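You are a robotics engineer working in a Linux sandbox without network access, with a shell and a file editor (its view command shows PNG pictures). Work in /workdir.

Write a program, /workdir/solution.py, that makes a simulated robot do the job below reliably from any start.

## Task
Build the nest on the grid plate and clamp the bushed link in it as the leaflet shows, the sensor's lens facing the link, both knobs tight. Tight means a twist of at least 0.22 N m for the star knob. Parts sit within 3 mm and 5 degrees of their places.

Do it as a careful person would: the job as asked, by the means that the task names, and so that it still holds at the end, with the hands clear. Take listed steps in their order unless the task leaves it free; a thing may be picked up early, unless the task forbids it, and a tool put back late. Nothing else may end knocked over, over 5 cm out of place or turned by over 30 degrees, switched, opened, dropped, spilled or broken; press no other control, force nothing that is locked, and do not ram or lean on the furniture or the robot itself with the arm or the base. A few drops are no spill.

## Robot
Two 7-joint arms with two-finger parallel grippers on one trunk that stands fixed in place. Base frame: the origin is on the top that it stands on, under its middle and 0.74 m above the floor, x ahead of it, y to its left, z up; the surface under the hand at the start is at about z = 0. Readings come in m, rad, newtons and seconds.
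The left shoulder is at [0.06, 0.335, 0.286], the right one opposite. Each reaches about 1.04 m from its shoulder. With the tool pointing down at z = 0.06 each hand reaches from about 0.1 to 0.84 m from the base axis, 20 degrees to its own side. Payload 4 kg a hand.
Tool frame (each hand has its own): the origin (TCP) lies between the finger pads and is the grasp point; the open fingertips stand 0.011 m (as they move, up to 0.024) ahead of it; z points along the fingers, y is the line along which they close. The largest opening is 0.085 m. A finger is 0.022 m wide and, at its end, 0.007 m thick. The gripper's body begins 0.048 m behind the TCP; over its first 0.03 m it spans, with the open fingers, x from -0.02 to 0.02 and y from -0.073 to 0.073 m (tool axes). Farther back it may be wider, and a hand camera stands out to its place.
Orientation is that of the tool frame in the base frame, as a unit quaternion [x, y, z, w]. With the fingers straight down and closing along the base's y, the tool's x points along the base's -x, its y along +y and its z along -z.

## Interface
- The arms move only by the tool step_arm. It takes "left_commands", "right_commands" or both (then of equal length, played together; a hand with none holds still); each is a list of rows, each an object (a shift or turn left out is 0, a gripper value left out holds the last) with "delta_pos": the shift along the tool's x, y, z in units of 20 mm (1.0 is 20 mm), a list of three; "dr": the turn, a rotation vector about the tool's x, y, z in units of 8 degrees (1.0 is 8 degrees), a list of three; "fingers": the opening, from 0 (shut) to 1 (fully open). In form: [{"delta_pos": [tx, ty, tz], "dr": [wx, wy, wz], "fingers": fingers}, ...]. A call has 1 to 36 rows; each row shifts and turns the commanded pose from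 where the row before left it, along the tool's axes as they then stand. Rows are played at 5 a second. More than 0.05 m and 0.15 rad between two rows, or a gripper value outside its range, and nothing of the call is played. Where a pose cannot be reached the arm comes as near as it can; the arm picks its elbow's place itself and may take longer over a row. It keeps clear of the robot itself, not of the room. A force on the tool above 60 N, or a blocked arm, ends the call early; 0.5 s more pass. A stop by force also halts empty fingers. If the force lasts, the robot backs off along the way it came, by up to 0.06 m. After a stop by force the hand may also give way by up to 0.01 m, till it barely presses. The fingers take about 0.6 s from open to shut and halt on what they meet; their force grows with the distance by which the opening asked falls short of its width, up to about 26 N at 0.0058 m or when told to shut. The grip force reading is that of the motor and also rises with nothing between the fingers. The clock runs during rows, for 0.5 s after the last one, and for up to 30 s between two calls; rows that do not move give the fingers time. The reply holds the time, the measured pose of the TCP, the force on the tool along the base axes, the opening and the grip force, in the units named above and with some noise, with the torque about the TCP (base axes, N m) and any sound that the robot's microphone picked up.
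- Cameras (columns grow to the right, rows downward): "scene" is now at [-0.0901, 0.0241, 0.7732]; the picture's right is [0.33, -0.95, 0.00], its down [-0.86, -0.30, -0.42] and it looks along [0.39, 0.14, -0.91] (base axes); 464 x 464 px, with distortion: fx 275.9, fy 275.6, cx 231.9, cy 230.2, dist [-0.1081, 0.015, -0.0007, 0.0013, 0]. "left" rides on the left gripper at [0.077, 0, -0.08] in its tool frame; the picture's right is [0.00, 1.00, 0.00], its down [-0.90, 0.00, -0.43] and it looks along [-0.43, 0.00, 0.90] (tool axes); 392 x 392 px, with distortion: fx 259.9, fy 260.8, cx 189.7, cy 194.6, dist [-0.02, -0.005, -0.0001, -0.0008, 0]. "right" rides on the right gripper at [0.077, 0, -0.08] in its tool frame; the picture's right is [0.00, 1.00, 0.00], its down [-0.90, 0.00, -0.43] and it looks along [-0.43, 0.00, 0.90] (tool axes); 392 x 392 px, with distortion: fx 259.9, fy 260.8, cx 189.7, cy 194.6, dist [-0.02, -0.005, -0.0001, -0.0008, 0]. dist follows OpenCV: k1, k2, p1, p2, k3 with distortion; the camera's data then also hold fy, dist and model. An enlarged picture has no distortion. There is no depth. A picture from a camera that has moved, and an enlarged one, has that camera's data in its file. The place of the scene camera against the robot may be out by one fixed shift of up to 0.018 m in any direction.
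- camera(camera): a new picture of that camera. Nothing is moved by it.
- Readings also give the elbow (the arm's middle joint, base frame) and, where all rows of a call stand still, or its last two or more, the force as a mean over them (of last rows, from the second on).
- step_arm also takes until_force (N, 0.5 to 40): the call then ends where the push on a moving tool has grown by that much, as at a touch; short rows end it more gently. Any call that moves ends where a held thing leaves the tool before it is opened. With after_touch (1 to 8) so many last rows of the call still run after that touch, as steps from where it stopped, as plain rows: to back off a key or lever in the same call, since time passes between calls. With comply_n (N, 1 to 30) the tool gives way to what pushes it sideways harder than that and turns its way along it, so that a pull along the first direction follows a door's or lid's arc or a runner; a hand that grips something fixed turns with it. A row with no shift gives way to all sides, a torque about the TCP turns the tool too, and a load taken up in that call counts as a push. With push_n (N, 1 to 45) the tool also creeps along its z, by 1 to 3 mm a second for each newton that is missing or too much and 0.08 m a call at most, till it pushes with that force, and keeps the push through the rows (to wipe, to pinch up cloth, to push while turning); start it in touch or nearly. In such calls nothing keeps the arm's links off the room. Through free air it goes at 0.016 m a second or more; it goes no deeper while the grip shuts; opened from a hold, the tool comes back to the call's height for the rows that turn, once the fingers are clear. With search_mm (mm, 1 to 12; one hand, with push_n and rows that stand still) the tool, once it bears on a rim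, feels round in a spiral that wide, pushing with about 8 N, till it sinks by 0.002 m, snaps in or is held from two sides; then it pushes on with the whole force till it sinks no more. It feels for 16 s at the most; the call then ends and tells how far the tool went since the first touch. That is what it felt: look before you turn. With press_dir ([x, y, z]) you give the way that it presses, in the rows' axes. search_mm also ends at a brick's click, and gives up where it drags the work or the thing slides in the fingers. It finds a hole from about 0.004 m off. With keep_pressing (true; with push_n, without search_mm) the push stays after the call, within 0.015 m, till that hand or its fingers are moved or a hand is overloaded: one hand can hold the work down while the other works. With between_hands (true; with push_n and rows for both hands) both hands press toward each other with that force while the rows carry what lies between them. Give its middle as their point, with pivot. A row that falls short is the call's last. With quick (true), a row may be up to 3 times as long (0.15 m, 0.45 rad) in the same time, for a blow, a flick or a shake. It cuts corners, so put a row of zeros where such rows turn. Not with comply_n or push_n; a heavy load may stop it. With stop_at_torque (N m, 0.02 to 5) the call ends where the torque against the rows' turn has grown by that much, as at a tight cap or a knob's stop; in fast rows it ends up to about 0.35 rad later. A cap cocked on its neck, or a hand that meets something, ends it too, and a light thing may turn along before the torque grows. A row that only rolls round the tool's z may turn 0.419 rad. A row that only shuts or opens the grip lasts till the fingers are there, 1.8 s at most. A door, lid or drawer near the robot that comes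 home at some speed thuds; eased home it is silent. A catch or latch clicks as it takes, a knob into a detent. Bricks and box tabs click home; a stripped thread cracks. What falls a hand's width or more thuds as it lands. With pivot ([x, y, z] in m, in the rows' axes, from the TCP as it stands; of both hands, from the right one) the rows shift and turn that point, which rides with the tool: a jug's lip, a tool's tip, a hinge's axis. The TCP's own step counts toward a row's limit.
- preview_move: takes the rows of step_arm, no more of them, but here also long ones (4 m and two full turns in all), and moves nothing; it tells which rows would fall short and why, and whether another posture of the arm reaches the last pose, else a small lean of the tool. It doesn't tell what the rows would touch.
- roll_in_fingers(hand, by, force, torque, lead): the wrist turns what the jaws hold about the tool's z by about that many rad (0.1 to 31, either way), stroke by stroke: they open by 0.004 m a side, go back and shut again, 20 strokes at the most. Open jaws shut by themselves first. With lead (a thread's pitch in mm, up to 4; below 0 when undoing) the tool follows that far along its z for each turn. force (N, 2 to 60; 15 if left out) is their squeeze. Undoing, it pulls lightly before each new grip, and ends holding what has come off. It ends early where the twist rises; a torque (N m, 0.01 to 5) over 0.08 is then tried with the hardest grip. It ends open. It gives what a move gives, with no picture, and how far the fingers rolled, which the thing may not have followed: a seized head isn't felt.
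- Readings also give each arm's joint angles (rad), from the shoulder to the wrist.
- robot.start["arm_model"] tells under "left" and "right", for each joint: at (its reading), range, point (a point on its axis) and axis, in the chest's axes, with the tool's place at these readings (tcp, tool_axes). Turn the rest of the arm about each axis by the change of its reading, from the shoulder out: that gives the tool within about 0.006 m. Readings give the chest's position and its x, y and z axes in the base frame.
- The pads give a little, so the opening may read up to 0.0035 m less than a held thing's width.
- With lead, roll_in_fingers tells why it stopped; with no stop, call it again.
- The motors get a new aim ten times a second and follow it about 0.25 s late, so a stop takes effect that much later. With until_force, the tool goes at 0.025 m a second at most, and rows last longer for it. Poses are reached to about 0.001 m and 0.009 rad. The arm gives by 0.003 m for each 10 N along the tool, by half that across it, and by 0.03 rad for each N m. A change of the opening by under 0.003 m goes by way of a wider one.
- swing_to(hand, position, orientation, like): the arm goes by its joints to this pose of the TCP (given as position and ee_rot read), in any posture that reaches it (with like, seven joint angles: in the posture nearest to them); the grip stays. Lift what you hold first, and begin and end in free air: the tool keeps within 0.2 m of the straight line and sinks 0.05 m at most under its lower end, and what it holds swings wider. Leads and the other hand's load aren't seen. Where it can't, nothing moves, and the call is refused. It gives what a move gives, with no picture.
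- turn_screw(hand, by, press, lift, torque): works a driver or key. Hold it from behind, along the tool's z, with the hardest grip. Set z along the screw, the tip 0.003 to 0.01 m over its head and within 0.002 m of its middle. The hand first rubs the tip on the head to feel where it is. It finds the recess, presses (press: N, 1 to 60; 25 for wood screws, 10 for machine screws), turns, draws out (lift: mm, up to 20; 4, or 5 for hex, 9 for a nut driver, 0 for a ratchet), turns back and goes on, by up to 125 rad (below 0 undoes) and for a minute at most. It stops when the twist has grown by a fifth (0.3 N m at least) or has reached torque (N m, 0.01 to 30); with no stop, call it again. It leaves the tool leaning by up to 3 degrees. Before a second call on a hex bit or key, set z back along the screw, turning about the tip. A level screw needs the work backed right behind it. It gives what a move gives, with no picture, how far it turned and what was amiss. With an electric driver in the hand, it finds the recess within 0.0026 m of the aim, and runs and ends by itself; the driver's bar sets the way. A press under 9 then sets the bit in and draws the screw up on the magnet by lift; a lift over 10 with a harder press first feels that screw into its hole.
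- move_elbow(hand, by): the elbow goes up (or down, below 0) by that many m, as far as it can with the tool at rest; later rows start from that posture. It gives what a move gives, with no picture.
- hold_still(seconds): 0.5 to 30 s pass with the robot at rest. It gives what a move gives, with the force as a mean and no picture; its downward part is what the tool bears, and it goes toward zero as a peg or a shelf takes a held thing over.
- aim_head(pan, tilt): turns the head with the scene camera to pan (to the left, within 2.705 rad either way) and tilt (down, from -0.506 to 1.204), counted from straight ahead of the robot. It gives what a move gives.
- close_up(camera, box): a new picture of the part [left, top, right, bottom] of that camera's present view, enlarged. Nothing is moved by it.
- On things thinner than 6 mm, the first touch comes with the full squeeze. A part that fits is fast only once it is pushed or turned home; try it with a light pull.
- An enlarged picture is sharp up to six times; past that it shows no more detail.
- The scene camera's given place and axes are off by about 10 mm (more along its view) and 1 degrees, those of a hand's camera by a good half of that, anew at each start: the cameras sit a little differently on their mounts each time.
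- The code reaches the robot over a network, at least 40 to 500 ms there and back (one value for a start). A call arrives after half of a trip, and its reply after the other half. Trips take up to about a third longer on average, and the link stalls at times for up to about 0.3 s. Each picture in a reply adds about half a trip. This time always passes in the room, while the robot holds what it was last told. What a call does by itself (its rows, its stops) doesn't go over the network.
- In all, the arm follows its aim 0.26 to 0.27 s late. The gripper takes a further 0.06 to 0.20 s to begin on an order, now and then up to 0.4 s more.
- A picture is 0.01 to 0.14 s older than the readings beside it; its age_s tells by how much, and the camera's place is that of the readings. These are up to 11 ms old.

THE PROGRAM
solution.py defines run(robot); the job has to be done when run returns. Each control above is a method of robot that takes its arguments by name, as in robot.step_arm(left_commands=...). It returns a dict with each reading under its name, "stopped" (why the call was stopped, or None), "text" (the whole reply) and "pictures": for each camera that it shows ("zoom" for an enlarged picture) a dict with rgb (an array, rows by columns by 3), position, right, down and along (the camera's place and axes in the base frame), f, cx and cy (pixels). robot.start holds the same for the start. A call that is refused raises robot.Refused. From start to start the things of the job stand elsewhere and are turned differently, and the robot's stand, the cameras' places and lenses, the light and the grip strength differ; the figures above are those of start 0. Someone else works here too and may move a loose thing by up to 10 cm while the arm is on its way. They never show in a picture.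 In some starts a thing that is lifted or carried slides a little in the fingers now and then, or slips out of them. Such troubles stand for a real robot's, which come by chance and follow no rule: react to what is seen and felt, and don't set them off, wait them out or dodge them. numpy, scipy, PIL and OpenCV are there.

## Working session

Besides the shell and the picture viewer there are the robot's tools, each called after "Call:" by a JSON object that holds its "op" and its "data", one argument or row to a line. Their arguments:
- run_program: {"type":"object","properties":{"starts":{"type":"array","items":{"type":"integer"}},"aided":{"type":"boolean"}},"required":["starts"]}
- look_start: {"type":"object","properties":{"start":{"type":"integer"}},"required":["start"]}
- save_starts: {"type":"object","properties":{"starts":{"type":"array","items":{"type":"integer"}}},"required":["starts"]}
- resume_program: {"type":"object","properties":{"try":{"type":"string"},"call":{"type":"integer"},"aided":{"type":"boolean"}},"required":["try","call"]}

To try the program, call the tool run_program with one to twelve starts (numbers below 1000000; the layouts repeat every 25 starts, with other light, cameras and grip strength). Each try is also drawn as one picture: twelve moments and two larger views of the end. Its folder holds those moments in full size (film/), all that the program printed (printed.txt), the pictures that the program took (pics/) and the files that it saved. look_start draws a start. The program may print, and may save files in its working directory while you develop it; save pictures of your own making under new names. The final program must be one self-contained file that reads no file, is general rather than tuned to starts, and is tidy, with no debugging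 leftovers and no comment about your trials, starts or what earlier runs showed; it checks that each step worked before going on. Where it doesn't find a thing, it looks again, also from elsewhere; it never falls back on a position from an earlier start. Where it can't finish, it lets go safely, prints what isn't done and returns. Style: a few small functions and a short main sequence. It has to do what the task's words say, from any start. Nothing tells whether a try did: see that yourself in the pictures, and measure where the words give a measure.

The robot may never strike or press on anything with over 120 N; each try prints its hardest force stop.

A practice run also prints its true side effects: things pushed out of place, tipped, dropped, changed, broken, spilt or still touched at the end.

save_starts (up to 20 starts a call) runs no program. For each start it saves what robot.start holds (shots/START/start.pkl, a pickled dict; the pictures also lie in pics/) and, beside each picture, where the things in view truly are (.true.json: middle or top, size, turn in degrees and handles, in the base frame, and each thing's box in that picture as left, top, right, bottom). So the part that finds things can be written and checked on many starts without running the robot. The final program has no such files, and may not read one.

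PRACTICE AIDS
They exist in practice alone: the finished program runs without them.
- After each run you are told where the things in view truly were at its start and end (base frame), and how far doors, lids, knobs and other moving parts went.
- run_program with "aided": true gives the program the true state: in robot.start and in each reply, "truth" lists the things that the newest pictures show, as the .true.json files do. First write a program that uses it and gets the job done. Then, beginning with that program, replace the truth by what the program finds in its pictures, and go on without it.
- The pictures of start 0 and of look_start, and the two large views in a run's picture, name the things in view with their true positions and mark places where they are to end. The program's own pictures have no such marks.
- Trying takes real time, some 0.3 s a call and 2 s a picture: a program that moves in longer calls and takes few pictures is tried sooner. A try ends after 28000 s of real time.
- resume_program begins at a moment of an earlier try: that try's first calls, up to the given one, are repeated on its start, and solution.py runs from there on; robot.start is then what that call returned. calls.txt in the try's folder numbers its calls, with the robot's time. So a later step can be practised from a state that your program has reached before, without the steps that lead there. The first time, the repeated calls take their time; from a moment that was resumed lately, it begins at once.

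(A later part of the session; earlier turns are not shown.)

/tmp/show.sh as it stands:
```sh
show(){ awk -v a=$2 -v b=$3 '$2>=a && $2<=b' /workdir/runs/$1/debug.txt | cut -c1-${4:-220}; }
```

Call:
{"op": "run_program", "data": {
  "starts": [46,38,35,47,48,49]
}}

```text
start 46: the program ran to its end; ended at 1301 s after 493 calls; force stops 0; side effects: none; picture: runs/020_start46/film.png
truly, at the start (base frame, m): rest pad middle [0.618, 0.501, 0.019], turned 161.0 degrees; rest pad middle [0.441, 0.379, 0.019], turned 142.0 degrees; rest pad middle [0.39, 0.644, 0.019], turned 33.0 degrees; part sensor middle [0.308, 0.319, 0.03], turned -94.0 degrees; locating pin middle [0.208, 0.376, 0.03], turned -66.0 degrees; locating pin middle [0.346, 0.593, 0.03], turned -70.0 degrees; heel post middle [0.121, 0.221, 0.027], turned 82.0 degrees; heel post middle [0.132, 0.338, 0.027], turned -69.0 degrees; alloy link middle [0.219, -0.15, 0.017], turned -66.0 degrees; orange bush middle [0.49, 0.249, 0.018], turned 161.0 degrees; clamp strap middle [0.475, -0.168, 0.006], turned 172.0 degrees; thick washer middle [0.502, 0.524, 0.011], turned -96.0 degrees; clamp strap middle [0.384, -0.115, 0.006], turned -13.0 degrees; thick washer middle [0.496, 0.464, 0.011], turned -96.0 degrees; star knob middle [0.415, -0.342, 0.011], turned 60.0 degrees; star knob middle [0.39, -0.281, 0.011], turned -86.0 degrees
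truly, at the end (base frame, m): rest pad middle [0.255, 0.15, 0.037], turned -43.0 degrees; part sensor middle [0.355, 0.25, 0.048], turned -90.0 degrees; locating pin middle [0.305, 0.25, 0.048], turned -81.0 degrees; locating pin middle [0.305, 0.05, 0.048], turned 111.0 degrees; alloy link middle [0.286, 0.15, 0.073], turned -90.0 degrees; orange bush middle [0.306, 0.149, 0.081], turned 146.0 degrees; clamp strap middle [0.354, 0.2, 0.078], turned -90.0 degrees; thick washer middle [0.355, 0.101, 0.087], turned -113.0 degrees; clamp strap middle [0.356, 0.1, 0.078], turned 90.0 degrees; star knob middle [0.355, 0.1, 0.101], turned 97.0 degrees; star knob middle [0.355, 0.2, 0.101], turned -29.0 degrees; blue parts board middle [0.325, 0.445, 0.011], turned -90.0 degrees
280 The pad is no longer where it was.
280 Another go at the pad: the pad is not where it was
1291 The nest is built and both knobs are tight.
t 1301.0 real 1339 calls 493

start 38: the program ran to its end; ended at 1302 s after 436 calls; force stops 0; side effects: none; picture: runs/020_start38/film.png
truly, at the start (base frame, m): rest pad middle [0.588, 0.527, 0.019], turned -39.0 degrees; rest pad middle [0.617, 0.463, 0.019], turned -131.0 degrees; rest pad middle [0.443, 0.213, 0.019], turned 101.0 degrees; part sensor middle [0.423, 0.154, 0.03], turned 177.0 degrees; locating pin middle [0.481, 0.258, 0.03], turned -143.0 degrees; locating pin middle [0.423, 0.282, 0.03], turned -8.0 degrees; heel post middle [0.303, 0.48, 0.027], turned 149.0 degrees; heel post middle [0.348, 0.532, 0.027], turned -52.0 degrees; alloy link middle [-0.116, 0.105, 0.017], turned 37.0 degrees; orange bush middle [0.271, 0.41, 0.018], turned 40.0 degrees; clamp strap middle [0.097, -0.037, 0.006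], turned -34.0 degrees; thick washer middle [0.641, 0.325, 0.011], turned -163.0 degrees; clamp strap middle [0.171, -0.134, 0.006], turned 31.0 degrees; thick washer middle [0.584, 0.308, 0.011], turned -163.0 degrees; star knob middle [-0.021, -0.108, 0.011], turned -48.0 degrees; star knob middle [0.251, -0.197, 0.011], turned -35.0 degrees
truly, at the end (base frame, m): part sensor middle [0.322, 0.244, 0.048], turned -135.0 degrees; heel post middle [0.321, 0.173, 0.045], turned 148.0 degrees; heel post middle [0.251, 0.102, 0.045], turned -157.0 degrees; alloy link middle [0.202, 0.223, 0.073], turned -135.0 degrees; orange bush middle [0.216, 0.209, 0.081], turned -5.0 degrees; clamp strap middle [0.216, 0.138, 0.078], turned 45.0 degrees; thick washer middle [0.216, 0.138, 0.087], turned 67.0 degrees; clamp strap middle [0.286, 0.208, 0.078], turned 45.0 degrees; star knob middle [0.216, 0.138, 0.101], turned -92.0 degrees; star knob middle [0.286, 0.209, 0.101], turned -43.0 degrees; blue parts board middle [0.438, 0.403, 0.011], turned -135.0 degrees
1291 The nest is built and both knobs are tight.
t 1302.0 real 1202 calls 436

start 35: the program ran to its end; ended at 1389 s after 477 calls; force stops 0; side effects: none; picture: runs/020_start35/film.png
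truly, at the start (base frame, m): rest pad middle [0.456, 0.354, 0.019], turned 21.0 degrees; rest pad middle [0.474, 0.41, 0.019], turned 131.0 degrees; part sensor middle [0.447, 0.293, 0.03], turned 95.0 degrees; locating pin middle [0.216, 0.434, 0.012], turned -86.0 degrees; locating pin middle [0.347, 0.356, 0.03], turned -10.0 degrees; heel post middle [0.414, 0.417, 0.027], turned 112.0 degrees; alloy link middle [0.248, -0.144, 0.017], turned -89.0 degrees; orange bush middle [0.271, 0.685, 0.018], turned -132.0 degrees; clamp strap middle [0.129, 0.166, 0.006], turned 21.0 degrees; thick washer middle [0.491, 0.595, 0.011], turned -99.0 degrees; clamp strap middle [0.46, -0.019, 0.006], turned 174.0 degrees; thick washer middle [0.482, 0.536, 0.011], turned -99.0 degrees; star knob middle [0.522, -0.142, 0.011], turned -49.0 degrees; star knob middle [0.353, -0.304, 0.011], turned -53.0 degrees; washer stand middle [0.486, 0.566, 0.006], turned -99.0 degrees; blue parts board middle [0.325, 0.495, 0.011], turned -90.0 degrees
truly, at the end (base frame, m): part sensor middle [0.355, 0.3, 0.048], turned -90.0 degrees; alloy link middle [0.285, 0.2, 0.073], turned -90.0 degrees; orange bush middle [0.304, 0.2, 0.081], turned 63.0 degrees; clamp strap middle [0.354, 0.15, 0.078], turned -90.0 degrees; clamp strap middle [0.354, 0.25, 0.078], turned -90.0 degrees; thick washer middle [0.354, 0.15, 0.087], turned -113.0 degrees; star knob middle [0.355, 0.25, 0.101], turned -140.0 degrees; star knob middle [0.355, 0.15, 0.101], turned -19.0 degrees; blue parts board middle [0.325, 0.495, 0.011], turned -90.0 degrees; type block middle [0.335, -0.85, 0.01], turned -90.0 degrees; washer stand middle [0.486, 0.566, 0.006], turned -99.0 degrees
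1380 The nest is built and both knobs are tight.
t 1388.7 real 1361 calls 477

start 47: the program ran to its end; ended at 1463 s after 565 calls; force stops 0; side effects: none; picture: runs/020_start47/film.png
truly, at the start (base frame, m): rest pad middle [0.408, 0.729, 0.019], turned -62.0 degrees; rest pad middle [0.386, 0.464, 0.019], turned -20.0 degrees; rest pad middle [0.439, 0.574, 0.019], turned 19.0 degrees; part sensor middle [0.426, 0.228, 0.03], turned 3.0 degrees; locating pin middle [0.253, 0.717, 0.03], turned 77.0 degrees; locating pin middle [0.145, 0.673, 0.03], turned -140.0 degrees; heel post middle [0.094, 0.549, 0.027], turned -84.0 degrees; heel post middle [0.444, 0.306, 0.027], turned -4.0 degrees; alloy link middle [0.153, -0.074, 0.017], turned -86.0 degrees; orange bush middle [0.46, 0.717, 0.018], turned 178.0 degrees; clamp strap middle [0.337, -0.035, 0.006], turned 14.0 degrees; thick washer middle [0.372, 0.657, 0.011], turned -91.0 degrees; clamp strap middle [0.52, -0.016, 0.006], turned 97.0 degrees; thick washer middle [0.371, 0.597, 0.011], turned -91.0 degrees; star knob middle [0.416, 0.061, 0.011], turned -137.0 degrees; star knob middle [0.411, -0.074, 0.011], turned -71.0 degrees
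truly, at the end (base frame, m): part sensor middle [0.305, 0.35, 0.048], turned -91.0 degrees; locating pin middle [0.255, 0.35, 0.048], turned -51.0 degrees; locating pin middle [0.255, 0.15, 0.048], turned -140.0 degrees; alloy link middle [0.235, 0.25, 0.073], turned -90.0 degrees; orange bush middle [0.255, 0.25, 0.081], turned 73.0 degrees; clamp strap middle [0.305, 0.301, 0.078], turned 90.0 degrees; clamp strap middle [0.305, 0.201, 0.078], turned 90.0 degrees; thick washer middle [0.305, 0.2, 0.087], turned -112.0 degrees; star knob middle [0.305, 0.3, 0.101], turned -155.0 degrees; star knob middle [0.305, 0.2, 0.101], turned -109.0 degrees; figure seven punch middle [0.259, -0.72, 0.03], turned -90.0 degrees; blue parts board middle [0.275, 0.545, 0.011], turned -90.0 degrees; figure one punch middle [0.311, -0.72, 0.03], turned -90.0 degrees; type block middle [0.285, -0.8, 0.01], turned -90.0 degrees; washer stand middle [0.371, 0.627, 0.006], turned -91.0 degrees
382 Another go at the pin: the pin slipped out of the fingers
384 Trying another viewpoint: the left arm was held up: stopped (left hand): the held thing left the tool; the commanded pose is now the measured one
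580 The pin is no longer where it was.
580 Another go at the pin: the pin is not where it was
920 Another go at the strap: the strap slipped out of the fingers
1452 The nest is built and both knobs are tight.
t 1462.7 real 1504 calls 565

start 48: the program ran to its end; ended at 1307 s after 498 calls; force stops 0; side effects: none; picture: runs/020_start48/film.png
truly, at the start (base frame, m): rest pad middle [0.476, 0.579, 0.019], turned -14.0 degrees; rest pad middle [0.533, 0.555, 0.019], turned -105.0 degrees; rest pad middle [0.244, 0.725, 0.019], turned -80.0 degrees; locating pin middle [0.421, 0.295, 0.03], turned -55.0 degrees; locating pin middle [0.093, 0.213, 0.03], turned 82.0 degrees; heel post middle [0.213, 0.412, 0.027], turned -132.0 degrees; alloy link middle [0.25, -0.166, 0.017], turned -74.0 degrees; orange bush middle [0.177, 0.762, 0.018], turned 97.0 degrees; clamp strap middle [0.43, -0.037, 0.006], turned 171.0 degrees; thick washer middle [0.379, 0.607, 0.011], turned -79.0 degrees; clamp strap middle [0.354, -0.019, 0.006], turned 2.0 degrees; thick washer middle [0.39, 0.548, 0.011], turned -79.0 degrees; star knob middle [0.241, 0.034, 0.011], turned 75.0 degrees; star knob middle [0.522, -0.144, 0.011], turned 115.0 degrees; washer stand middle [0.385, 0.578, 0.006], turned -79.0 degrees; blue parts board middle [0.276, 0.553, 0.011], turned -90.0 degrees
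truly, at the end (base frame, m): part sensor middle [0.305, 0.35, 0.048], turned -90.0 degrees; locating pin middle [0.255, 0.15, 0.048], turned -55.0 degrees; alloy link middle [0.236, 0.25, 0.073], turned -90.0 degrees; orange bush middle [0.256, 0.249, 0.081], turned 52.0 degrees; clamp strap middle [0.306, 0.3, 0.078], turned -90.0 degrees; clamp strap middle [0.305, 0.2, 0.078], turned 90.0 degrees; thick washer middle [0.306, 0.2, 0.087], turned -95.0 degrees; star knob middle [0.305, 0.2, 0.101], turned 29.0 degrees; star knob middle [0.305, 0.3, 0.101], turned 15.0 degrees; figure seven punch middle [0.259, -0.72, 0.03], turned -90.0 degrees; blue parts board middle [0.276, 0.553, 0.011], turned -90.0 degrees; figure one punch middle [0.311, -0.72, 0.03], turned -90.0 degrees; type block middle [0.285, -0.8, 0.01], turned -90.0 degrees; washer stand middle [0.385, 0.577, 0.006], turned -79.0 degrees
231 The pad is no longer where it was.
231 Another go at the pad: the pad is not where it was
345 Another go at the pad: the pad cannot be put down as it is held
345 While freeing the left hand: the pad cannot be put down as it is held
345 While freeing the left hand: the pad cannot be put down as it is held
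1297 The nest is built and both knobs are tight.
t 1307.0 real 1318 calls 498

start 49: the program ran to its end; ended at 1403 s after 463 calls; force stops 0; side effects: none; picture: runs/020_start49/film.png
truly, at the start (base frame, m): rest pad middle [0.415, 0.352, 0.019], turned 50.0 degrees; rest pad middle [0.304, 0.556, 0.019], turned 119.0 degrees; rest pad middle [0.15, 0.238, 0.019], turned 20.0 degrees; part sensor middle [0.267, 0.494, 0.038], turned 112.0 degrees; locating pin middle [0.317, 0.36, 0.03], turned -7.0 degrees; locating pin middle [0.448, 0.49, 0.03], turned -150.0 degrees; heel post middle [0.126, 0.116, 0.027], turned -108.0 degrees; heel post middle [0.484, 0.429, 0.027], turned -107.0 degrees; alloy link middle [0.211, -0.16, 0.017], turned -82.0 degrees; orange bush middle [0.426, 0.195, 0.018], turned -60.0 degrees; clamp strap middle [0.328, -0.111, 0.006], turned -174.0 degrees; thick washer middle [0.392, 0.48, 0.011], turned -113.0 degrees; clamp strap middle [0.387, -0.118, 0.006], turned -1.0 degrees; thick washer middle [0.368, 0.425, 0.011], turned -113.0 degrees; star knob middle [0.338, -0.264, 0.011], turned -143.0 degrees; star knob middle [0.456, -0.221, 0.011], turned 117.0 degrees
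truly, at the end (base frame, m): part sensor middle [0.305, 0.25, 0.048], turned -90.0 degrees; alloy link middle [0.236, 0.15, 0.073], turned -90.0 degrees; orange bush middle [0.256, 0.151, 0.081], turned -89.0 degrees; clamp strap middle [0.305, 0.201, 0.078], turned -90.0 degrees; clamp strap middle [0.306, 0.1, 0.078], turned 90.0 degrees; thick washer middle [0.305, 0.1, 0.087], turned -112.0 degrees; star knob middle [0.305, 0.1, 0.101], turned -118.0 degrees; star knob middle [0.305, 0.2, 0.101], turned 31.0 degrees; blue parts board middle [0.204, 0.469, 0.011], turned -91.0 degrees; type block middle [0.285, -0.9, 0.01], turned -90.0 degrees; washer stand middle [0.38, 0.453, 0.006], turned -114.0 degrees
202 The pad is no longer where it was.
202 Another go at the pad: the pad is not where it was
208 The sensor is no longer where it was.
1395 The nest is built and both knobs are tight.
t 1403.1 real 1353 calls 463
```

View /workdir/runs/020_start49/film.png

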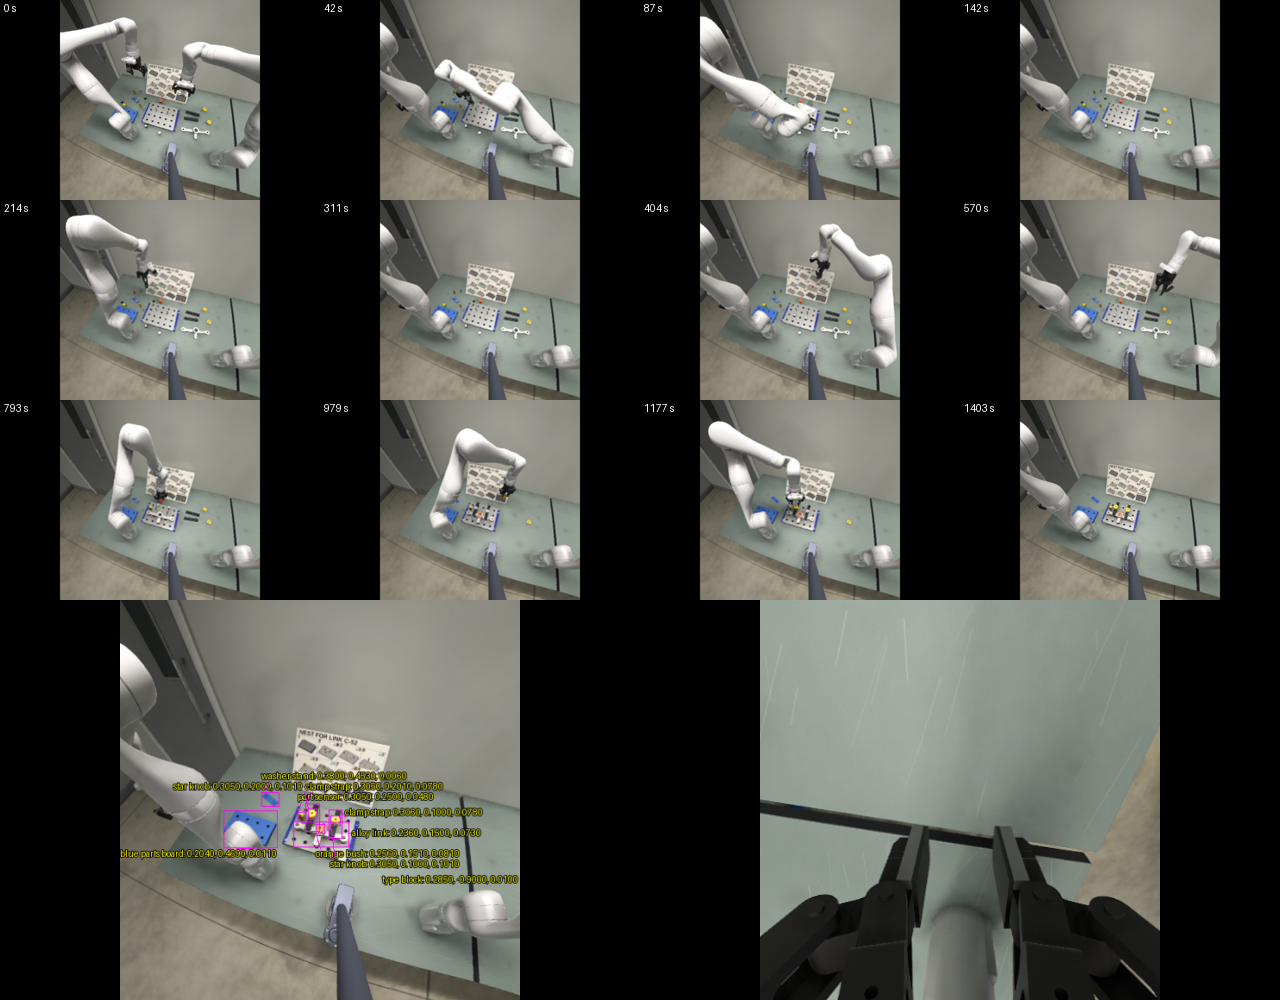

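```bash
cd /workdir && . /tmp/show.sh; show 020_start48 225 420 200 | grep -v "swing_to" | head -120; grep -n "board" runs/020_start49/debug.txt | head -5 | cut -c1-300
```

```text
  321   229  58       #99 step_arm {} [208.3 614.  254. ] F [-0.9, 0.2, 0.3] open 33.5 None
  322   231  58   travel left [0.244 0.728 0.095] off 0.9 dt 2.2 
  322   231  58 > sight  left pad[245.4 725.6  19. ] l0 h0
  325   231  60     refit 0.33 pad[244.5 724.7  19. ] l0 h0 d [-0.9 -0.9  0. ] dh 0.0
  325   231  60 NOTE The pad is no longer where it was.
  326   231  61     refit 0.48 pad[241.6 730.3  19. ] l0 h0 d [-0.2  0.3  0. ] dh 0.0
  326   231  61 study left [] ['pad']
  326   231  61 NOTE Another go at the pad: the pad is not where it was
  326   231  61 > search 
  327   234  61   travel left [0.238 0.755 0.221] off 0.3 dt 2.6 dq 0.04
  331   235  63 study left [] ['pad']
  331   235  63 > suspects  left []
  337   235  65 < suspects [0.85 pad[244.4 724.9  19.1] l177 h103, 0.25 pad[183.4 782.2  21.1] l154 h-179]
  337   235  65 > inspect  pad[244.4 724.9  19.1] l177 h103
  339   240  65   travel left [0.245 0.723 0.136] off 0.4 dt 5.2 dq 0.01
  343   247  66   travel left [0.268 0.708 0.133] off 0.5 dt 6.7 dq 0.01
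  350   247  67   inspected [pad[244.4 725.2  19.2] l178 h134]
  350   247  67 > next_plan  pad  1
  353   247  67 < next_plan plan pad[476.9 578.5  19. ] l0 h0 left cost 2.3 hold 1.3 slant 10 w24 open 34
  353   247  67 > take  plan pad[476.9 578.5  19. ] l0 h0 left cost 2.3 hold 1.3 slant 10 w24 open 34
  357   256  67       #114 step_arm {} [267.6 708.9 132.7] F [0.1, 0.3, -0.5] open 33.9 None
  360   260  67   travel left [0.48  0.579 0.095] off 0.9 dt 4.2 
  360   260  67 > sight  left pad[476.9 578.5  19. ] l0 h0
  361   260  68 study left [] []
  362   260  69     refit 0.94 pad[476.6 579.1  19. ] l0 h0 d [0.1 0.1 0. ] dh 0.0
  363   262  69       #119 step_arm {} [479.4 578.3  76.7] F [-0.6, -0.2, 0.2] open 33.9 None
  364   264  69       #120 step_arm {'until_force': 5} [480.4 578.7  44.7] F [0.6, 0.3, 0.2] open 33.9 None
  365   266  69       #121 step_arm {} [480.3 578.9  44.7] F [0.5, 0.6, 0.5] open 23.9 None
  367   268  69       #122 step_arm {} [481.1 578.5  95. ] F [0.1, 0.6, -0.5] open 23.9 None
  367   268  69 > see_grip left
  368   268  70     inhand 0.91 [0.1 0.  0.1] [ 0.2 -0.1 -0.1]
  368   268  70     inhand 0.91 [0.1 0.  0.2] [ 0.2 -0.  -0. ]
  368   268  70 < see_grip False
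  368   268  70 > bring left 
  375   275  70   travel left [0.259 0.199 0.102] off 0.7 dt 7.4 
  375   275  70 > see_grip left
  376   275  71     inhand 0.88 [ 0.1  0.  -0.1] [ 0.2 -0.3 -0.1]
  376   275  71     inhand 0.91 [ 0.6  0.  -0.8] [ 0.2 -0.7 -0. ]
  376   275  71 < see_grip False
  376   275  71 < bring [, True]
  376   275  71 > press_home left 
  378   277  71       #128 step_arm {} [258.5 199.5  80.9] F [0.0, -0.2, -1.6] open 23.9 None
  380   280  71       #129 step_arm {'until_force': 6} [258.7 199.4  62.9] F [0.4, 1.1, 1.3] open 23.9 None
  380   280  71 < press_home True
  380   280  71 > settle  left 
  383   283  72 > misfit  pad[255.  200.3  37.2] l0 h-15  []
  383   283  72     refit 0.95 pad[255.6 200.3  37.1] l0 h-15 d [0.4 0.3 0.2] dh 0.0
  383   283  72 NOTE A pad is in its place.
  383   283  72 > next_plan  pad  0
  387   283  72 < next_plan plan pad[532.6 554.7  19. ] l0 h0 left cost 3.1 hold 1.4 slant 20 w24 open 34
  387   283  72 > take  plan pad[532.6 554.7  19. ] l0 h0 left cost 3.1 hold 1.4 slant 20 w24 open 34
  393   295  72   travel left [0.534 0.561 0.094] off 0.3 dt 11.6 
  393   295  72 > sight  left pad[532.6 554.7  19. ] l0 h0
  395   295  73 study left [] []
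  396   295  74     refit 0.91 pad[532.8 554.9  19. ] l0 h0 d [0.2 0.2 0. ] dh 0.0
  397   297  74       #139 step_arm {} [534.6 559.9  73.2] F [0.0, -0.3, 0.0] open 33.9 None
  398   299  74       #140 step_arm {'until_force': 5} [534.5 561.9  44.6] F [0.5, 0.3, -0.3] open 33.9 None
  398   300  74       #141 step_arm {} [534.5 562.   44.8] F [0.2, 0.9, -0.1] open 24.0 None
  400   302  74       #142 step_arm {} [534.5 561.8  94. ] F [0.6, 0.0, -1.0] open 24.0 None
  400   302  74 > see_grip left
  401   302  75     inhand 0.86 [-0.   0.   0.1] [ 0.  -0.  -0.1]
  401   302  75     inhand 0.86 [-0.2  0.   0.4] [ 0.  0. -0.]
  401   302  75 < see_grip False
  401   302  75 > bring left 
  408   310  75   travel left [0.263 0.3   0.102] off 0.4 dt 8.2 
  408   310  75 > see_grip left
  409   310  76     inhand 0.85 [0.1 0.  0.2] [-0.   0.3  0. ]
  409   310  76     inhand 0.86 [-0.   0.1  0.4] [-0.1  0.5  0. ]
  409   310  76 < see_grip False
  409   310  76 < bring [, True]
  409   310  76 > press_home left 
  410   312  76       #149 step_arm {} [263.1 300.4  81.3] F [0.7, -0.6, -1.3] open 24.0 None
  413   315  76       #150 step_arm {'until_force': 6} [262.3 300.1  63.1] F [0.1, -0.2, 0.3] open 24.0 stopped in row 12 (left hand): the force on the tool changed by as much as was asked; the comman
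  413   315  76 < press_home True
  413   315  76 > settle  left 
  415   318  77 > misfit  pad[255.  300.3  37.3] l0 h-75  []
  416   318  77     refit 0.97 pad[254.9 300.4  36.9] l0 h-75 d [-0.3  0.4  0. ] dh -0.0
  416   318  77 NOTE A pad is in its place.
  416   318  77 > next_plan  pad  0
  431   318  77 < next_plan plan pad[244.4 725.2  19.2] l178 h134 left cost 37.3 hold 5.9 slant 39 w24 open 34
  431   318  77 > take  plan pad[244.4 725.2  19.2] l178 h134 left cost 37.3 hold 5.9 slant 39 w24 open 34
  440   337  77   travel left [0.249 0.741 0.082] off 0.5 dt 19.5 
  440   337  77 > sight  left pad[244.4 725.2  19.2] l178 h134
  443   337  78 study left [] []
  444   337  79     refit 0.79 pad[244.3 725.4  18.6] l178 h84 d [-0.1  0.2 -0.6] dh -50.4
  445   340  79       #160 step_arm {} [249.3 741.   62.5] F [-0.8, -0.1, 0.2] open 33.7 None
  446   342  79       #161 step_arm {'until_force': 5} [248.3 741.3  30.9] F [-0.5, -1.3, -0.5] open 33.7 None
  447   343  79       #162 step_arm {} [248.4 741.3  31.1] F [0.5, 0.3, 0.0] open 24.2 None
  449   345  79       #163 step_arm {} [248.5 741.7  81.6] F [-0.1, 0.4, -1.7] open 24.2 None
  449   345  79 > see_grip left
  450   345  80     inhand 0.74 [-0.3  0.1 -0.1] [-0.1 -0.1  0.4]
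  450   345  80     inhand 0.77 [-0.6  0.1  0. ] [-0.1 -2.4  0.1]
  450   345  80 < see_grip False
  450   345  80 > bring left 
  450   345  80 NOTE Another go at the pad: the pad cannot be put down as it is held
  450   345  80 > unload  left
  451   345  80 > bring left 
  451   345  80 NOTE While freeing the left hand: the pad cannot be put down as it is held
  451   345  80 > bring left 
  451   345  80 NOTE While freeing the left hand: the pad cannot be put down as it is held
  452   345  80 > bring left 
  461   356  80   travel left [0.394 0.748 0.06 ] off 0.9 dt 10.9 
  461   356  80 < bring [, False]
  461   356  80 > set_down  left 
  463   359  80       #168 step_arm {'until_force': 3} [393.9 748.3  29.1] F [-0.4, -0.4, 1.1] open 23.4 stopped in row 10 (left hand): the force on the tool changed by as much as was asked; the comma
  464   360  80       #169 step_arm {} [394.5 747.8  30.6] F [1.6, -1.3, 3.0] open 33.8 None
  465   362  80       #170 step_arm {} [394.2 749.   77.5] F [-0.8, 0.2, -0.2] open 33.8 None
  465   362  80 > inspect  pad[399.9 735.   14.5] l90 h60
  468   366  80   travel left [0.399 0.736 0.132] off 0.6 dt 3.7 dq 0.01
  474   375  81   travel left [0.4   0.764 0.128] off 0.4 dt 7.6 dq 0.01
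  479   375  82   inspected [pad[399.1 733.2  12.1] l89 h149]
  479   375  82 > search 
  479   375  82 > next_plan  pad  1
  492   375  82 < next_plan plan pad[399.1 733.2  12.1] l89 h149 left cost 10.4 hold 2.9 slant 39 w24 open 34
  492   375  82 > take  plan pad[399.1 733.2  12.1] l89 h149 left cost 10.4 hold 2.9 slant 39 w24 open 34
  499   392  82       #177 step_arm {} [400.  763.6 128. ] F [0.3, -0.5, 0.1] open 33.7 None
  503   398  82   travel left [0.418 0.722 0.079] off 1.3 dt 6.7 
  503   398  82 > sight  left pad[399.1 733.2  12.1] l89 h149
  504   398  83 study left [] []
  505   398  84     refit 0.83 pad[398.7 733.3  11.9] l88 h149 d [-0.3  0.  -0.2] dh -0.4
17:  133   123  32 study scene [stand[379.  453.2   5.2] l0 h67, washer[367.7 425.6  11. ] l0 h0, pin[316.7 360.8  30. ] l0 h0, washer[391.5 480.6  11. ] l0 h0, pad[414.5 352.8  19. ] l0 h0, pin[448.3 490.9  30. ] l0 h0, pad[304.1 556.3  19. ] l0 h0, post[483.1 429.5  27. ] l0 h0] ['board', 'link', 
18:  140   123  33 study scene [] ['board', 'link', 'strap', 'bush', 'knob', 'sensor', 'pad', 'post']
19:  147   123  34 study scene [bush[426.9 196.4  17.2] l0 h0] ['board', 'link', 'strap', 'knob', 'sensor', 'pad', 'post']
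20:  158   123  37 study scene [pad[150.2 238.3  19. ] l0 h0, post[126.  116.3  27. ] l0 h0] ['board', 'link', 'strap', 'knob', 'sensor']
21:  167   123  39 study scene [strap[ 327.7 -110.6    6. ] l0 h6, strap[ 387.2 -117.3    6. ] l0 h-1] ['board', 'link', 'knob', 'sensor']
```

```bash
cd /workdir && . /tmp/show.sh; show 020_start47 340 440 220 | head -50; echo; show 017_start22 350 395 220 | head -30; echo;  show 020_start47 895 990 220 | head -60
```

```text
  424   341  81       #163 step_arm {} [414.7 726.4  94.7] F [0.2, 0.8, -0.1] open 23.5 None
  424   341  81 > see_grip left
  425   341  82     inhand 0.89 [-0.4  0.1  0. ] [ 0.  -0.7 -0. ]
  425   341  82     inhand 0.92 [-0.7  0.1  0.3] [ 0.1 -1.2 -0. ]
  425   341  82 < see_grip False
  425   341  82 > bring left 
  433   350  82   travel left [0.208 0.245 0.102] off 0.6 dt 9.4 
  433   350  82 > see_grip left
  435   350  83     inhand 0.84 [-0.4  0.1 -0.3] [ 0.1 -0.8 -0.1]
  435   350  83     inhand 0.86 [-0.4  0.1 -0.4] [ 0.1 -1.4 -0. ]
  435   350  83 < see_grip False
  435   350  83 < bring [, True]
  435   350  83 > press_home left 
  436   352  83       #170 step_arm {} [207.7 245.9  81.8] F [-0.3, 0.4, -0.6] open 23.5 None
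  438   355  83       #171 step_arm {'until_force': 6} [207.8 245.5  63.2] F [-0.3, -0.3, 0.2] open 23.5 None
  438   355  83 < press_home True
  438   355  83 > settle  left 
  441   359  84 > misfit  pad[205.2 250.   36.8] l0 h-45  []
  442   359  84     refit 0.91 pad[204.9 250.6  36.9] l0 h-45 d [-0.1  0.6 -0.1] dh 0.0
  442   359  84 NOTE A pad is in its place.
  442   359  84 > next_plan  pin  0
  443   359  84 < next_plan plan pin[252.5 717.4  30. ] l0 h0 left cost 2.0 hold 0.1 slant 10 w24 open 34
  443   359  84 > take  plan pin[252.5 717.4  30. ] l0 h0 left cost 2.0 hold 0.1 slant 10 w24 open 34
  445   362  84       #175 swing_to {} [209.2 244.8 201.2] F [-1.3, 0.6, 0.2] open 34.1 None
  447   365  84       #176 swing_to {} [351.2 412.4 198.3] F [0.3, -0.4, 0.2] open 34.1 None
  448   368  84       #177 swing_to {} [254.  715.4 199.7] F [0.1, 0.0, -0.4] open 34.1 None
  449   370  84       #178 swing_to {} [254.6 715.2  91.7] F [0.8, 0.7, 0.1] open 34.1 None
  449   370  84   travel left [0.254 0.716 0.092] off 0.6 dt 11.1 
  449   370  84 > sight  left pin[252.5 717.4  30. ] l0 h0
  451   370  85 study left [] []
  452   370  86     refit 0.71 pin[253.3 716.7  30. ] l0 h0 d [ 0.8 -0.8  0. ] dh 0.0
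  452   372  86       #181 step_arm {} [254.9 715.   71.9] F [-0.6, 0.6, -0.7] open 34.1 None
  454   374  86       #182 step_arm {'until_force': 5} [255.8 715.5  42.1] F [1.2, -0.3, -0.4] open 34.1 None
  454   375  86       #183 step_arm {} [255.8 715.6  42.3] F [1.0, 0.4, 0.0] open 23.9 None
  456   377  86       #184 step_arm {} [254.6 714.6  92.4] F [-0.4, 0.5, -0.6] open 23.9 None
  456   377  86 > see_grip left
  457   377  87     inhand 0.81 [-0.6  0.1  0. ] [ 0.2 -0.9 -0.2]
  457   377  87     inhand 0.82 [-0.8  0.1  0.3] [ 0.3 -0.8 -0. ]
  457   377  87 < see_grip False
  457   377  87 > bring left 
  462   382  87 NOTE Another go at the pin: the pin slipped out of the fingers
  462   382  87 > search 
  463   383  87       #188 swing_to {} [404.4 393.3 216.7] F [0.4, 0.1, 0.7] open 0.0 stopped (left hand): the held thing left the tool; the commanded pose is now the measured one
  463   384  87 NOTE Trying another viewpoint: the left arm was held up: stopped (left hand): the held thing left the tool; the commanded pose is now the measured one
  465   386  87   travel left [0.414 0.366 0.221] off 0.2 dt 1.7 dq 0.01
  468   387  89 study left [] ['pin']
  468   387  89 > suspects  left []
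  473   387  90 < suspects [0.31 pin[453.6 342.6  28.6] l15 h80]
  483   396  98 study scene [] ['pin']
  483   396  98 study scene [] ['pin']

  564   350  71       #149 step_arm {} [208.9 244.2  81.1] F [0.4, 0.8, -0.9] open 23.8 None
  569   354  71       #150 step_arm {'until_force': 6} [207.7 244.3  63. ] F [3.0, -0.9, 1.0] open 23.8 None
  569   354  71 < press_home True
  569   354  71 > settle  left 
  573   357  72 > misfit  pad[204.7 249.4  37. ] l0 h-120  []
  573   357  72     refit 0.95 pad[204.9 249.7  37.1] l0 h-120 d [-0.4 -0.2 -0.3] dh -0.0
  573   357  72 NOTE A pad is in its place.
  573   357  72 > next_plan  pin  0
  575   357  72 < next_plan plan pin[253.4 717.3  30. ] l0 h0 left cost 2.0 hold 0.1 slant 10 w24 open 34
  575   357  72 > take  plan pin[253.4 717.3  30. ] l0 h0 left cost 2.0 hold 0.1 slant 10 w24 open 34
  578   361  72       #154 swing_to {} [208.  243.2 200.7] F [-0.4, 0.8, 0.0] open 33.9 None
  581   364  72       #155 swing_to {} [351.6 410.9 199. ] F [0.7, 0.0, 0.6] open 33.9 None
  583   367  72       #156 swing_to {} [255.2 715.5 200.2] F [0.2, 0.3, -0.6] open 33.9 None
  586   369  72       #157 swing_to {} [255.6 715.4  91.2] F [-0.2, 0.3, 0.1] open 33.9 None
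  586   369  72   travel left [0.255 0.715 0.092] off 1.0 dt 11.8 
  586   369  72 > sight  left pin[253.4 717.3  30. ] l0 h0
  588   369  73 study left [] []
  589   369  74     refit 0.82 pin[253.8 716.5  30. ] l0 h0 d [ 0.5 -0.8  0. ] dh 0.0
  591   371  74       #160 step_arm {} [255.4 713.4  73.6] F [0.3, 0.5, 1.4] open 33.9 None
  593   374  74       #161 step_arm {'until_force': 5} [254.6 714.6  42.1] F [0.2, 0.9, 0.1] open 33.9 None
  594   375  74       #162 step_arm {} [254.7 714.7  42.4] F [0.1, 0.6, 0.1] open 23.8 None
  597   377  74       #163 step_arm {} [255.3 715.2  92.4] F [-0.7, -0.6, -0.9] open 23.8 None
  597   377  74 > see_grip left
  598   377  75     inhand 0.85 [-0.7 -0.1 -0.3] [-0.4 -0.6  0.3]
  598   377  75     inhand 0.86 [-0.9 -0.1 -0.2] [-0.4 -0.7  0.1]
  598   377  75 < see_grip False
  598   377  75 > bring left 
  607   383  75 NOTE Another go at the pin: the pin slipped out of the fingers
  607   383  75 > search 
  608   384  75       #167 swing_to {} [404.4 393.3 217.4] F [0.2, -1.0, 0.2] open 0.1 stopped (left hand): the held thing left the tool; the commanded pose is now the measured one

  950   898 155       #437 step_arm {'push_n': 9, 'search_mm': 3} [302.8 300.8  99.1] F [0.1, -0.2, -2.7] open 23.9 stopped in row 3 (right hand): it sank and bears again, or is held from two sides; the commanded pose is
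  952   899 155       #438 step_arm {'until_force': 9} [304.1 300.1  99.2] F [0.2, 0.4, -1.9] open 23.9 None
  952   899 155 < press_home True
  952   899 155 > settle  right 
  955   902 156 > misfit  strap[304.6 300.   78. ] l0 h90  []
  955   902 156     refit 0.79 strap[304.8 300.6  77.7] l1 h90 d [-0.2  0.6 -0.4] dh 0.2
  955   902 156 NOTE A strap is in its place.
  955   902 156 > next_plan  strap  0
  955   902 156 < next_plan plan strap[519.7 -15.8   6. ] l0 h97 right cost 2.0 hold 0.0 slant 0 w24 open 34
  955   902 156 > take  plan strap[519.7 -15.8   6. ] l0 h97 right cost 2.0 hold 0.0 slant 0 w24 open 34
  960   911 156       #442 swing_to {} [519.3 -16.2 198.2] F [-0.4, 0.0, 0.1] open 34.5 None
  961   912 156       #443 swing_to {} [519.6 -15.9  76.9] F [-0.1, -0.2, 0.0] open 34.5 None
  961   912 156   travel right [ 0.52  -0.016  0.077] off 0.4 dt 10.1 
  961   912 156 > sight  right strap[519.7 -15.8   6. ] l0 h97
  962   912 157 study right [] []
  963   912 158     refit 0.84 strap[520.4 -15.8   6. ] l0 h97 d [0.6 0.1 0. ] dh -0.0
  964   915 158       #446 step_arm {} [520.6 -15.6  55.8] F [-0.3, -0.5, -0.4] open 34.5 None
  966   917 158       #447 step_arm {'until_force': 5} [521.  -16.6  26.4] F [0.2, -0.3, -0.3] open 34.5 None
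  966   918 158       #448 step_arm {} [520.8 -16.7  26.5] F [-0.5, 0.2, 0.8] open 24.3 None
  968   920 158       #449 step_arm {} [519.6 -15.5  75.9] F [-0.4, -0.7, 0.1] open 0.1 stopped in row 8 (right hand): the held thing left the tool; the commanded pose is now the measured one
  968   920 158 NOTE Another go at the strap: the strap slipped out of the fingers
  968   920 158 > search 
  970   923 158   travel right [ 0.549 -0.008  0.221] off 0.7 dt 3.0 dq 0.02
  975   924 160 study right [strap[521.1 -16.4   6. ] l0 h96] []
  975   924 160 > suspects  right []
  975   924 160 < suspects []
  975   924 160 > next_plan  strap  1
  975   924 160 < next_plan plan strap[521.1 -16.4   6. ] l0 h96 right cost 1.8 hold 0.0 slant 0 w24 open 34
  975   924 160 > take  plan strap[521.1 -16.4   6. ] l0 h96 right cost 1.8 hold 0.0 slant 0 w24 open 34
  976   928 160       #455 step_arm {} [549.1  -8.  221.3] F [0.0, 0.3, -0.6] open 33.7 None
  977   929 160       #456 swing_to {} [520.5 -16.6 148.1] F [0.3, -0.1, -0.6] open 33.7 None
  978   930 160       #457 swing_to {} [521.1 -16.7  76.6] F [-0.5, -0.2, -0.6] open 33.7 None
  978   930 160   travel right [ 0.521 -0.016  0.077] off 0.4 dt 2.9 
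  978   930 160 > sight  right strap[521.1 -16.4   6. ] l0 h96
  979   930 161 study right [] []
  980   930 162     refit 0.83 strap[520.9 -16.5   6. ] l0 h96 d [-0.2 -0.1 -0. ] dh -0.0
  981   932 162       #460 step_arm {} [520.6 -15.6  56.6] F [-0.2, -1.1, 0.6] open 33.7 None
  982   934 162       #461 step_arm {'until_force': 5} [520.6 -16.6  27.5] F [-0.3, -0.6, -0.1] open 33.7 None
  983   936 162       #462 step_arm {} [520.4 -16.7  27.6] F [-0.5, -0.4, -0.2] open 23.9 None
  985   938 162       #463 step_arm {} [521.1 -15.5  76.6] F [-0.1, -0.1, -2.3] open 23.9 None
  985   938 162 > see_grip right
  986   938 163     inhand 0.82 [-0.2 -0.1  0.1] [ 0.  -0.1  0. ]
  986   938 163     inhand 0.83 [-0.3 -0.1  0.2] [ 0.1 -0.2  0. ]
  986   938 163 < see_grip False
  986   938 163 > bring right 
  990   942 163   travel right [0.305 0.2   0.153] off 0.3 dt 4.7 
  990   942 163 > see_grip right
  991   942 164     inhand 0.81 [-0.3 -0.1  0.1] [ 0.1 -0.1 -0. ]
  991   942 164     inhand 0.82 [-0.4 -0.1  0.3] [ 0.2 -0.1  0. ]
  991   942 164 < see_grip False
  991   942 164 < bring [, True]
  991   942 164 > press_home right 
  993   944 164       #468 step_arm {} [304.6 200.3 131.3] F [0.0, -0.2, -3.1] open 23.9 None
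  997   948 164       #469 step_arm {'until_force': 6} [305.1 201.   99.5] F [0.5, 0.6, 2.7] open 23.9 None
  997   948 164 < press_home True
  997   948 164 > settle  right 
 1001   952 165 > misfit  strap[305.6 201.   77.9] l0 h90  []
 1001   952 165     refit 0.81 strap[304.8 200.5  77.9] l0 h90 d [-0.2  0.5 -0.1] dh 0.2
 1001   952 165 NOTE A strap is in its place.
 1001   952 165 > next_plan  washer  0
```

```bash
cd /workdir && . /tmp/show.sh; show 020_start47 396 620 200 | grep -v "inhand\|swing_to\|step_arm" | head -70; echo; show 017_start22 385 450 220 | grep -v "inhand\|swing_to\|step_arm"| head -30; grep -n "swing_to" runs/020_start47/calls.txt | sed -n '/^18[5-9]/p'; sed -n 183,190p runs/020_start47/calls.txt;  sed -n 162,168p runs/017_start22/calls.txt
```

```text
  483   396  98 study scene [] ['pin']
  483   396  98 study scene [] ['pin']
  486   396  99 study scene [] ['pin']
  486   396  99 study scene [] ['pin']
  489   396 100 study scene [] ['pin']
  490   396 100 study scene [] ['pin']
  491   396 100 study scene [] ['pin']
  491   396 100 study scene [] ['pin']
  491   396 100 > suspects   [, , , , , , , ]
  497   396 101 < suspects [0.76 pin[455.6 338.8  14.5] l92 h-63]
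  497   396 101 > inspect  pin[455.6 338.8  14.5] l92 h-63
  500   410 101   travel left [0.457 0.34  0.14 ] off 0.6 dt 13.5 dq 0.01
  504   416 102   travel left [0.462 0.305 0.135] off 0.6 dt 5.8 dq 0.02
  512   416 103   inspected [pin[457.7 339.8  11.5] l90 h-64]
  512   416 103 > next_plan  pin  1
  518   416 103 < next_plan plan pin[145.  672.9  30. ] l0 h0 left cost 3.9 hold 0.1 slant 10 w24 open 34
  518   416 103 > take  plan pin[145.  672.9  30. ] l0 h0 left cost 3.9 hold 0.1 slant 10 w24 open 34
  528   435 103   travel left [0.148 0.673 0.092] off 0.5 dt 6.5 
  528   435 103 > sight  left pin[145.  672.9  30. ] l0 h0
  530   435 105     refit 0.52 post[ 93.8 548.5  27. ] l0 h0 d [ 0.  -0.5  0. ] dh 0.0
  530   435 105 study left [] []
  531   435 106     refit 0.78 pin[145.4 672.4  30. ] l0 h0 d [ 0.4 -0.5  0. ] dh 0.0
  536   443 106 > see_grip left
  537   443 107 < see_grip False
  537   443 107 > bring left 
  546   454 107   travel left [0.258 0.15  0.1  ] off 0.6 dt 11.0 
  546   454 107 > see_grip left
  548   454 108 < see_grip False
  548   454 108 < bring [, True]
  548   454 108 > press_home left 
  551   459 108 < press_home True
  551   459 108 > settle  left 
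  555   463 109 > misfit  pin[254.7 150.2  48.2] l0 h-0  []
  555   463 109     refit 0.81 pin[255.  150.   47.9] l0 h0 d [-0.1 -0.  -0.2] dh -0.0
  555   463 109 NOTE A pin is in its place.
  555   463 109 > next_plan  pin  0
  562   463 109 < next_plan plan pin[457.7 339.8  11.5] l90 h-64 left cost 36.8 hold 7.0 slant 10 w24 open 29
  562   463 109 > take  plan pin[457.7 339.8  11.5] l90 h-64 left cost 36.8 hold 7.0 slant 10 w24 open 29
  571   479 109   travel left [0.449 0.357 0.081] off 0.6 dt 10.2 
  571   479 109 > sight  left pin[457.7 339.8  11.5] l90 h-64
  572   479 110 study left [] []
  573   479 111     refit 0.69 pin[457.6 339.7  11.6] l89 h116 d [-0.1 -0.1  0.1] dh 180.1
  578   487 111 > see_grip left
  579   487 112 < see_grip False
  579   487 112 > bring left 
  589   497 112   travel left [ 0.493 -0.181  0.057] off 0.8 dt 10.1 
  589   497 112 < bring [, False]
  589   497 112 > set_down  left 
  593   502 112 > inspect  pin[ 475.2 -190.    12.5] l90 h-137
  605   521 112   travel right [ 0.476 -0.191  0.138] off 0.3 dt 5.8 dq 0.01
  609   529 113   travel right [ 0.482 -0.157  0.134] off 0.3 dt 7.2 dq 0.02
  616   529 114   inspected [pin[ 477.3 -190.8   11.6] l91 h-154]
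  616   529 114 > search 
  616   529 114 > next_plan  pin  1
  626   529 114 < next_plan plan pin[ 477.3 -190.8   11.6] l91 h-154 left cost 10.1 hold 2.9 slant 41 w24 open 34
  626   529 114 > take  plan pin[ 477.3 -190.8   11.6] l91 h-154 left cost 10.1 hold 2.9 slant 41 w24 open 34
  652   580 114   travel left [ 0.467 -0.196  0.078] off 0.4 dt 28.5 
  652   580 114 > sight  left pin[ 477.3 -190.8   11.6] l91 h-154
  654   580 116     refit 0.02 pin[ 477.3 -190.7   11.6] l91 h-154 d [0. 0. 0.] dh -0.0
  654   580 116 NOTE The pin is no longer where it was.
  654   580 116 study left [] ['pin']
  654   580 116 NOTE Another go at the pin: the pin is not where it was
  654   580 116 > search 
  670   608 116   travel right [ 0.492 -0.217  0.221] off 0.7 dt 5.9 dq 0.02
  674   608 118 study right [] ['pin']
  674   608 118 > suspects  right []
  677   608 119 < suspects [0.76 pin[ 408.1 -225.4    9.9] l91 h-155]
  677   608 119 > inspect  pin[ 408.1 -225.4    9.9] l91 h-155
  678   613 119   travel right [ 0.409 -0.226  0.136] off 0.3 dt 5.1 dq 0.00
  683   620 120   travel right [ 0.404 -0.192  0.131] off 0.5 dt 6.7 dq 0.03

  609   385  75 NOTE Trying another viewpoint: the left arm was held up: stopped (left hand): the held thing left the tool; the commanded pose is now the measured one
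  611   386  75   travel left [0.414 0.366 0.221] off 0.7 dt 1.7 dq 0.05
  618   388  78 NOTE The post is no longer where it was.
  623   388  79 study left [] ['pin', 'post']
  623   388  79 > suspects  left []
  649   388  82 < suspects [0.44 post[444.1 296.3  24.4] l177 h-167, 0.43 post[378.7 357.2  48.8] l70 h-91, 0.38 pin[448.2 320.4  25.9] l12 h-63]
  649   388  82 > inspect  post[444.1 296.3  24.4] l177 h-167
  652   408  82   travel left [0.444 0.296 0.146] off 0.6 dt 20.0 dq 0.01
  662   418  83   travel left [0.462 0.322 0.142] off 0.9 dt 9.8 dq 0.02
  674   418  84   inspected [post[438.8 274.1  10.3] l91 h-90]
  674   418  84 > inspect  post[378.7 357.2  48.8] l70 h-91
  674   418  84   inspected []
  674   418  84 > inspect  pin[448.2 320.4  25.9] l12 h-63
  681   427  84   travel left [0.449 0.321 0.152] off 0.5 dt 9.1 dq 0.02
  688   435  85   travel left [0.431 0.291 0.147] off 0.6 dt 7.7 dq 0.01
  698   435  86   inspected [pin[449.  316.5  11.9] l90 h-79]
  698   435  86 > next_plan  pin  1
  705   435  86 < next_plan plan pin[145.7 672.7  30. ] l0 h0 left cost 3.9 hold 0.1 slant 10 w24 open 34
  705   435  86 > take  plan pin[145.7 672.7  30. ] l0 h0 left cost 3.9 hold 0.1 slant 10 w24 open 34
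185:185 379.4 s swing_to
186:186 382.4 s swing_to
187:187 383.4 s swing_to
188:188 384.2 s swing_to
189:189 385.9 s swing_to
183 377.0 s step_arm
184 377.1 s close_up
185 379.4 s swing_to
186 382.4 s swing_to
187 383.4 s swing_to
188 384.2 s swing_to
189 385.9 s swing_to
190 387.3 s step_arm
162 374.6 s step_arm
163 376.8 s step_arm
164 377.1 s close_up
165 379.7 s swing_to
166 382.8 s swing_to
167 383.8 s swing_to
168 384.7 s swing_to
```

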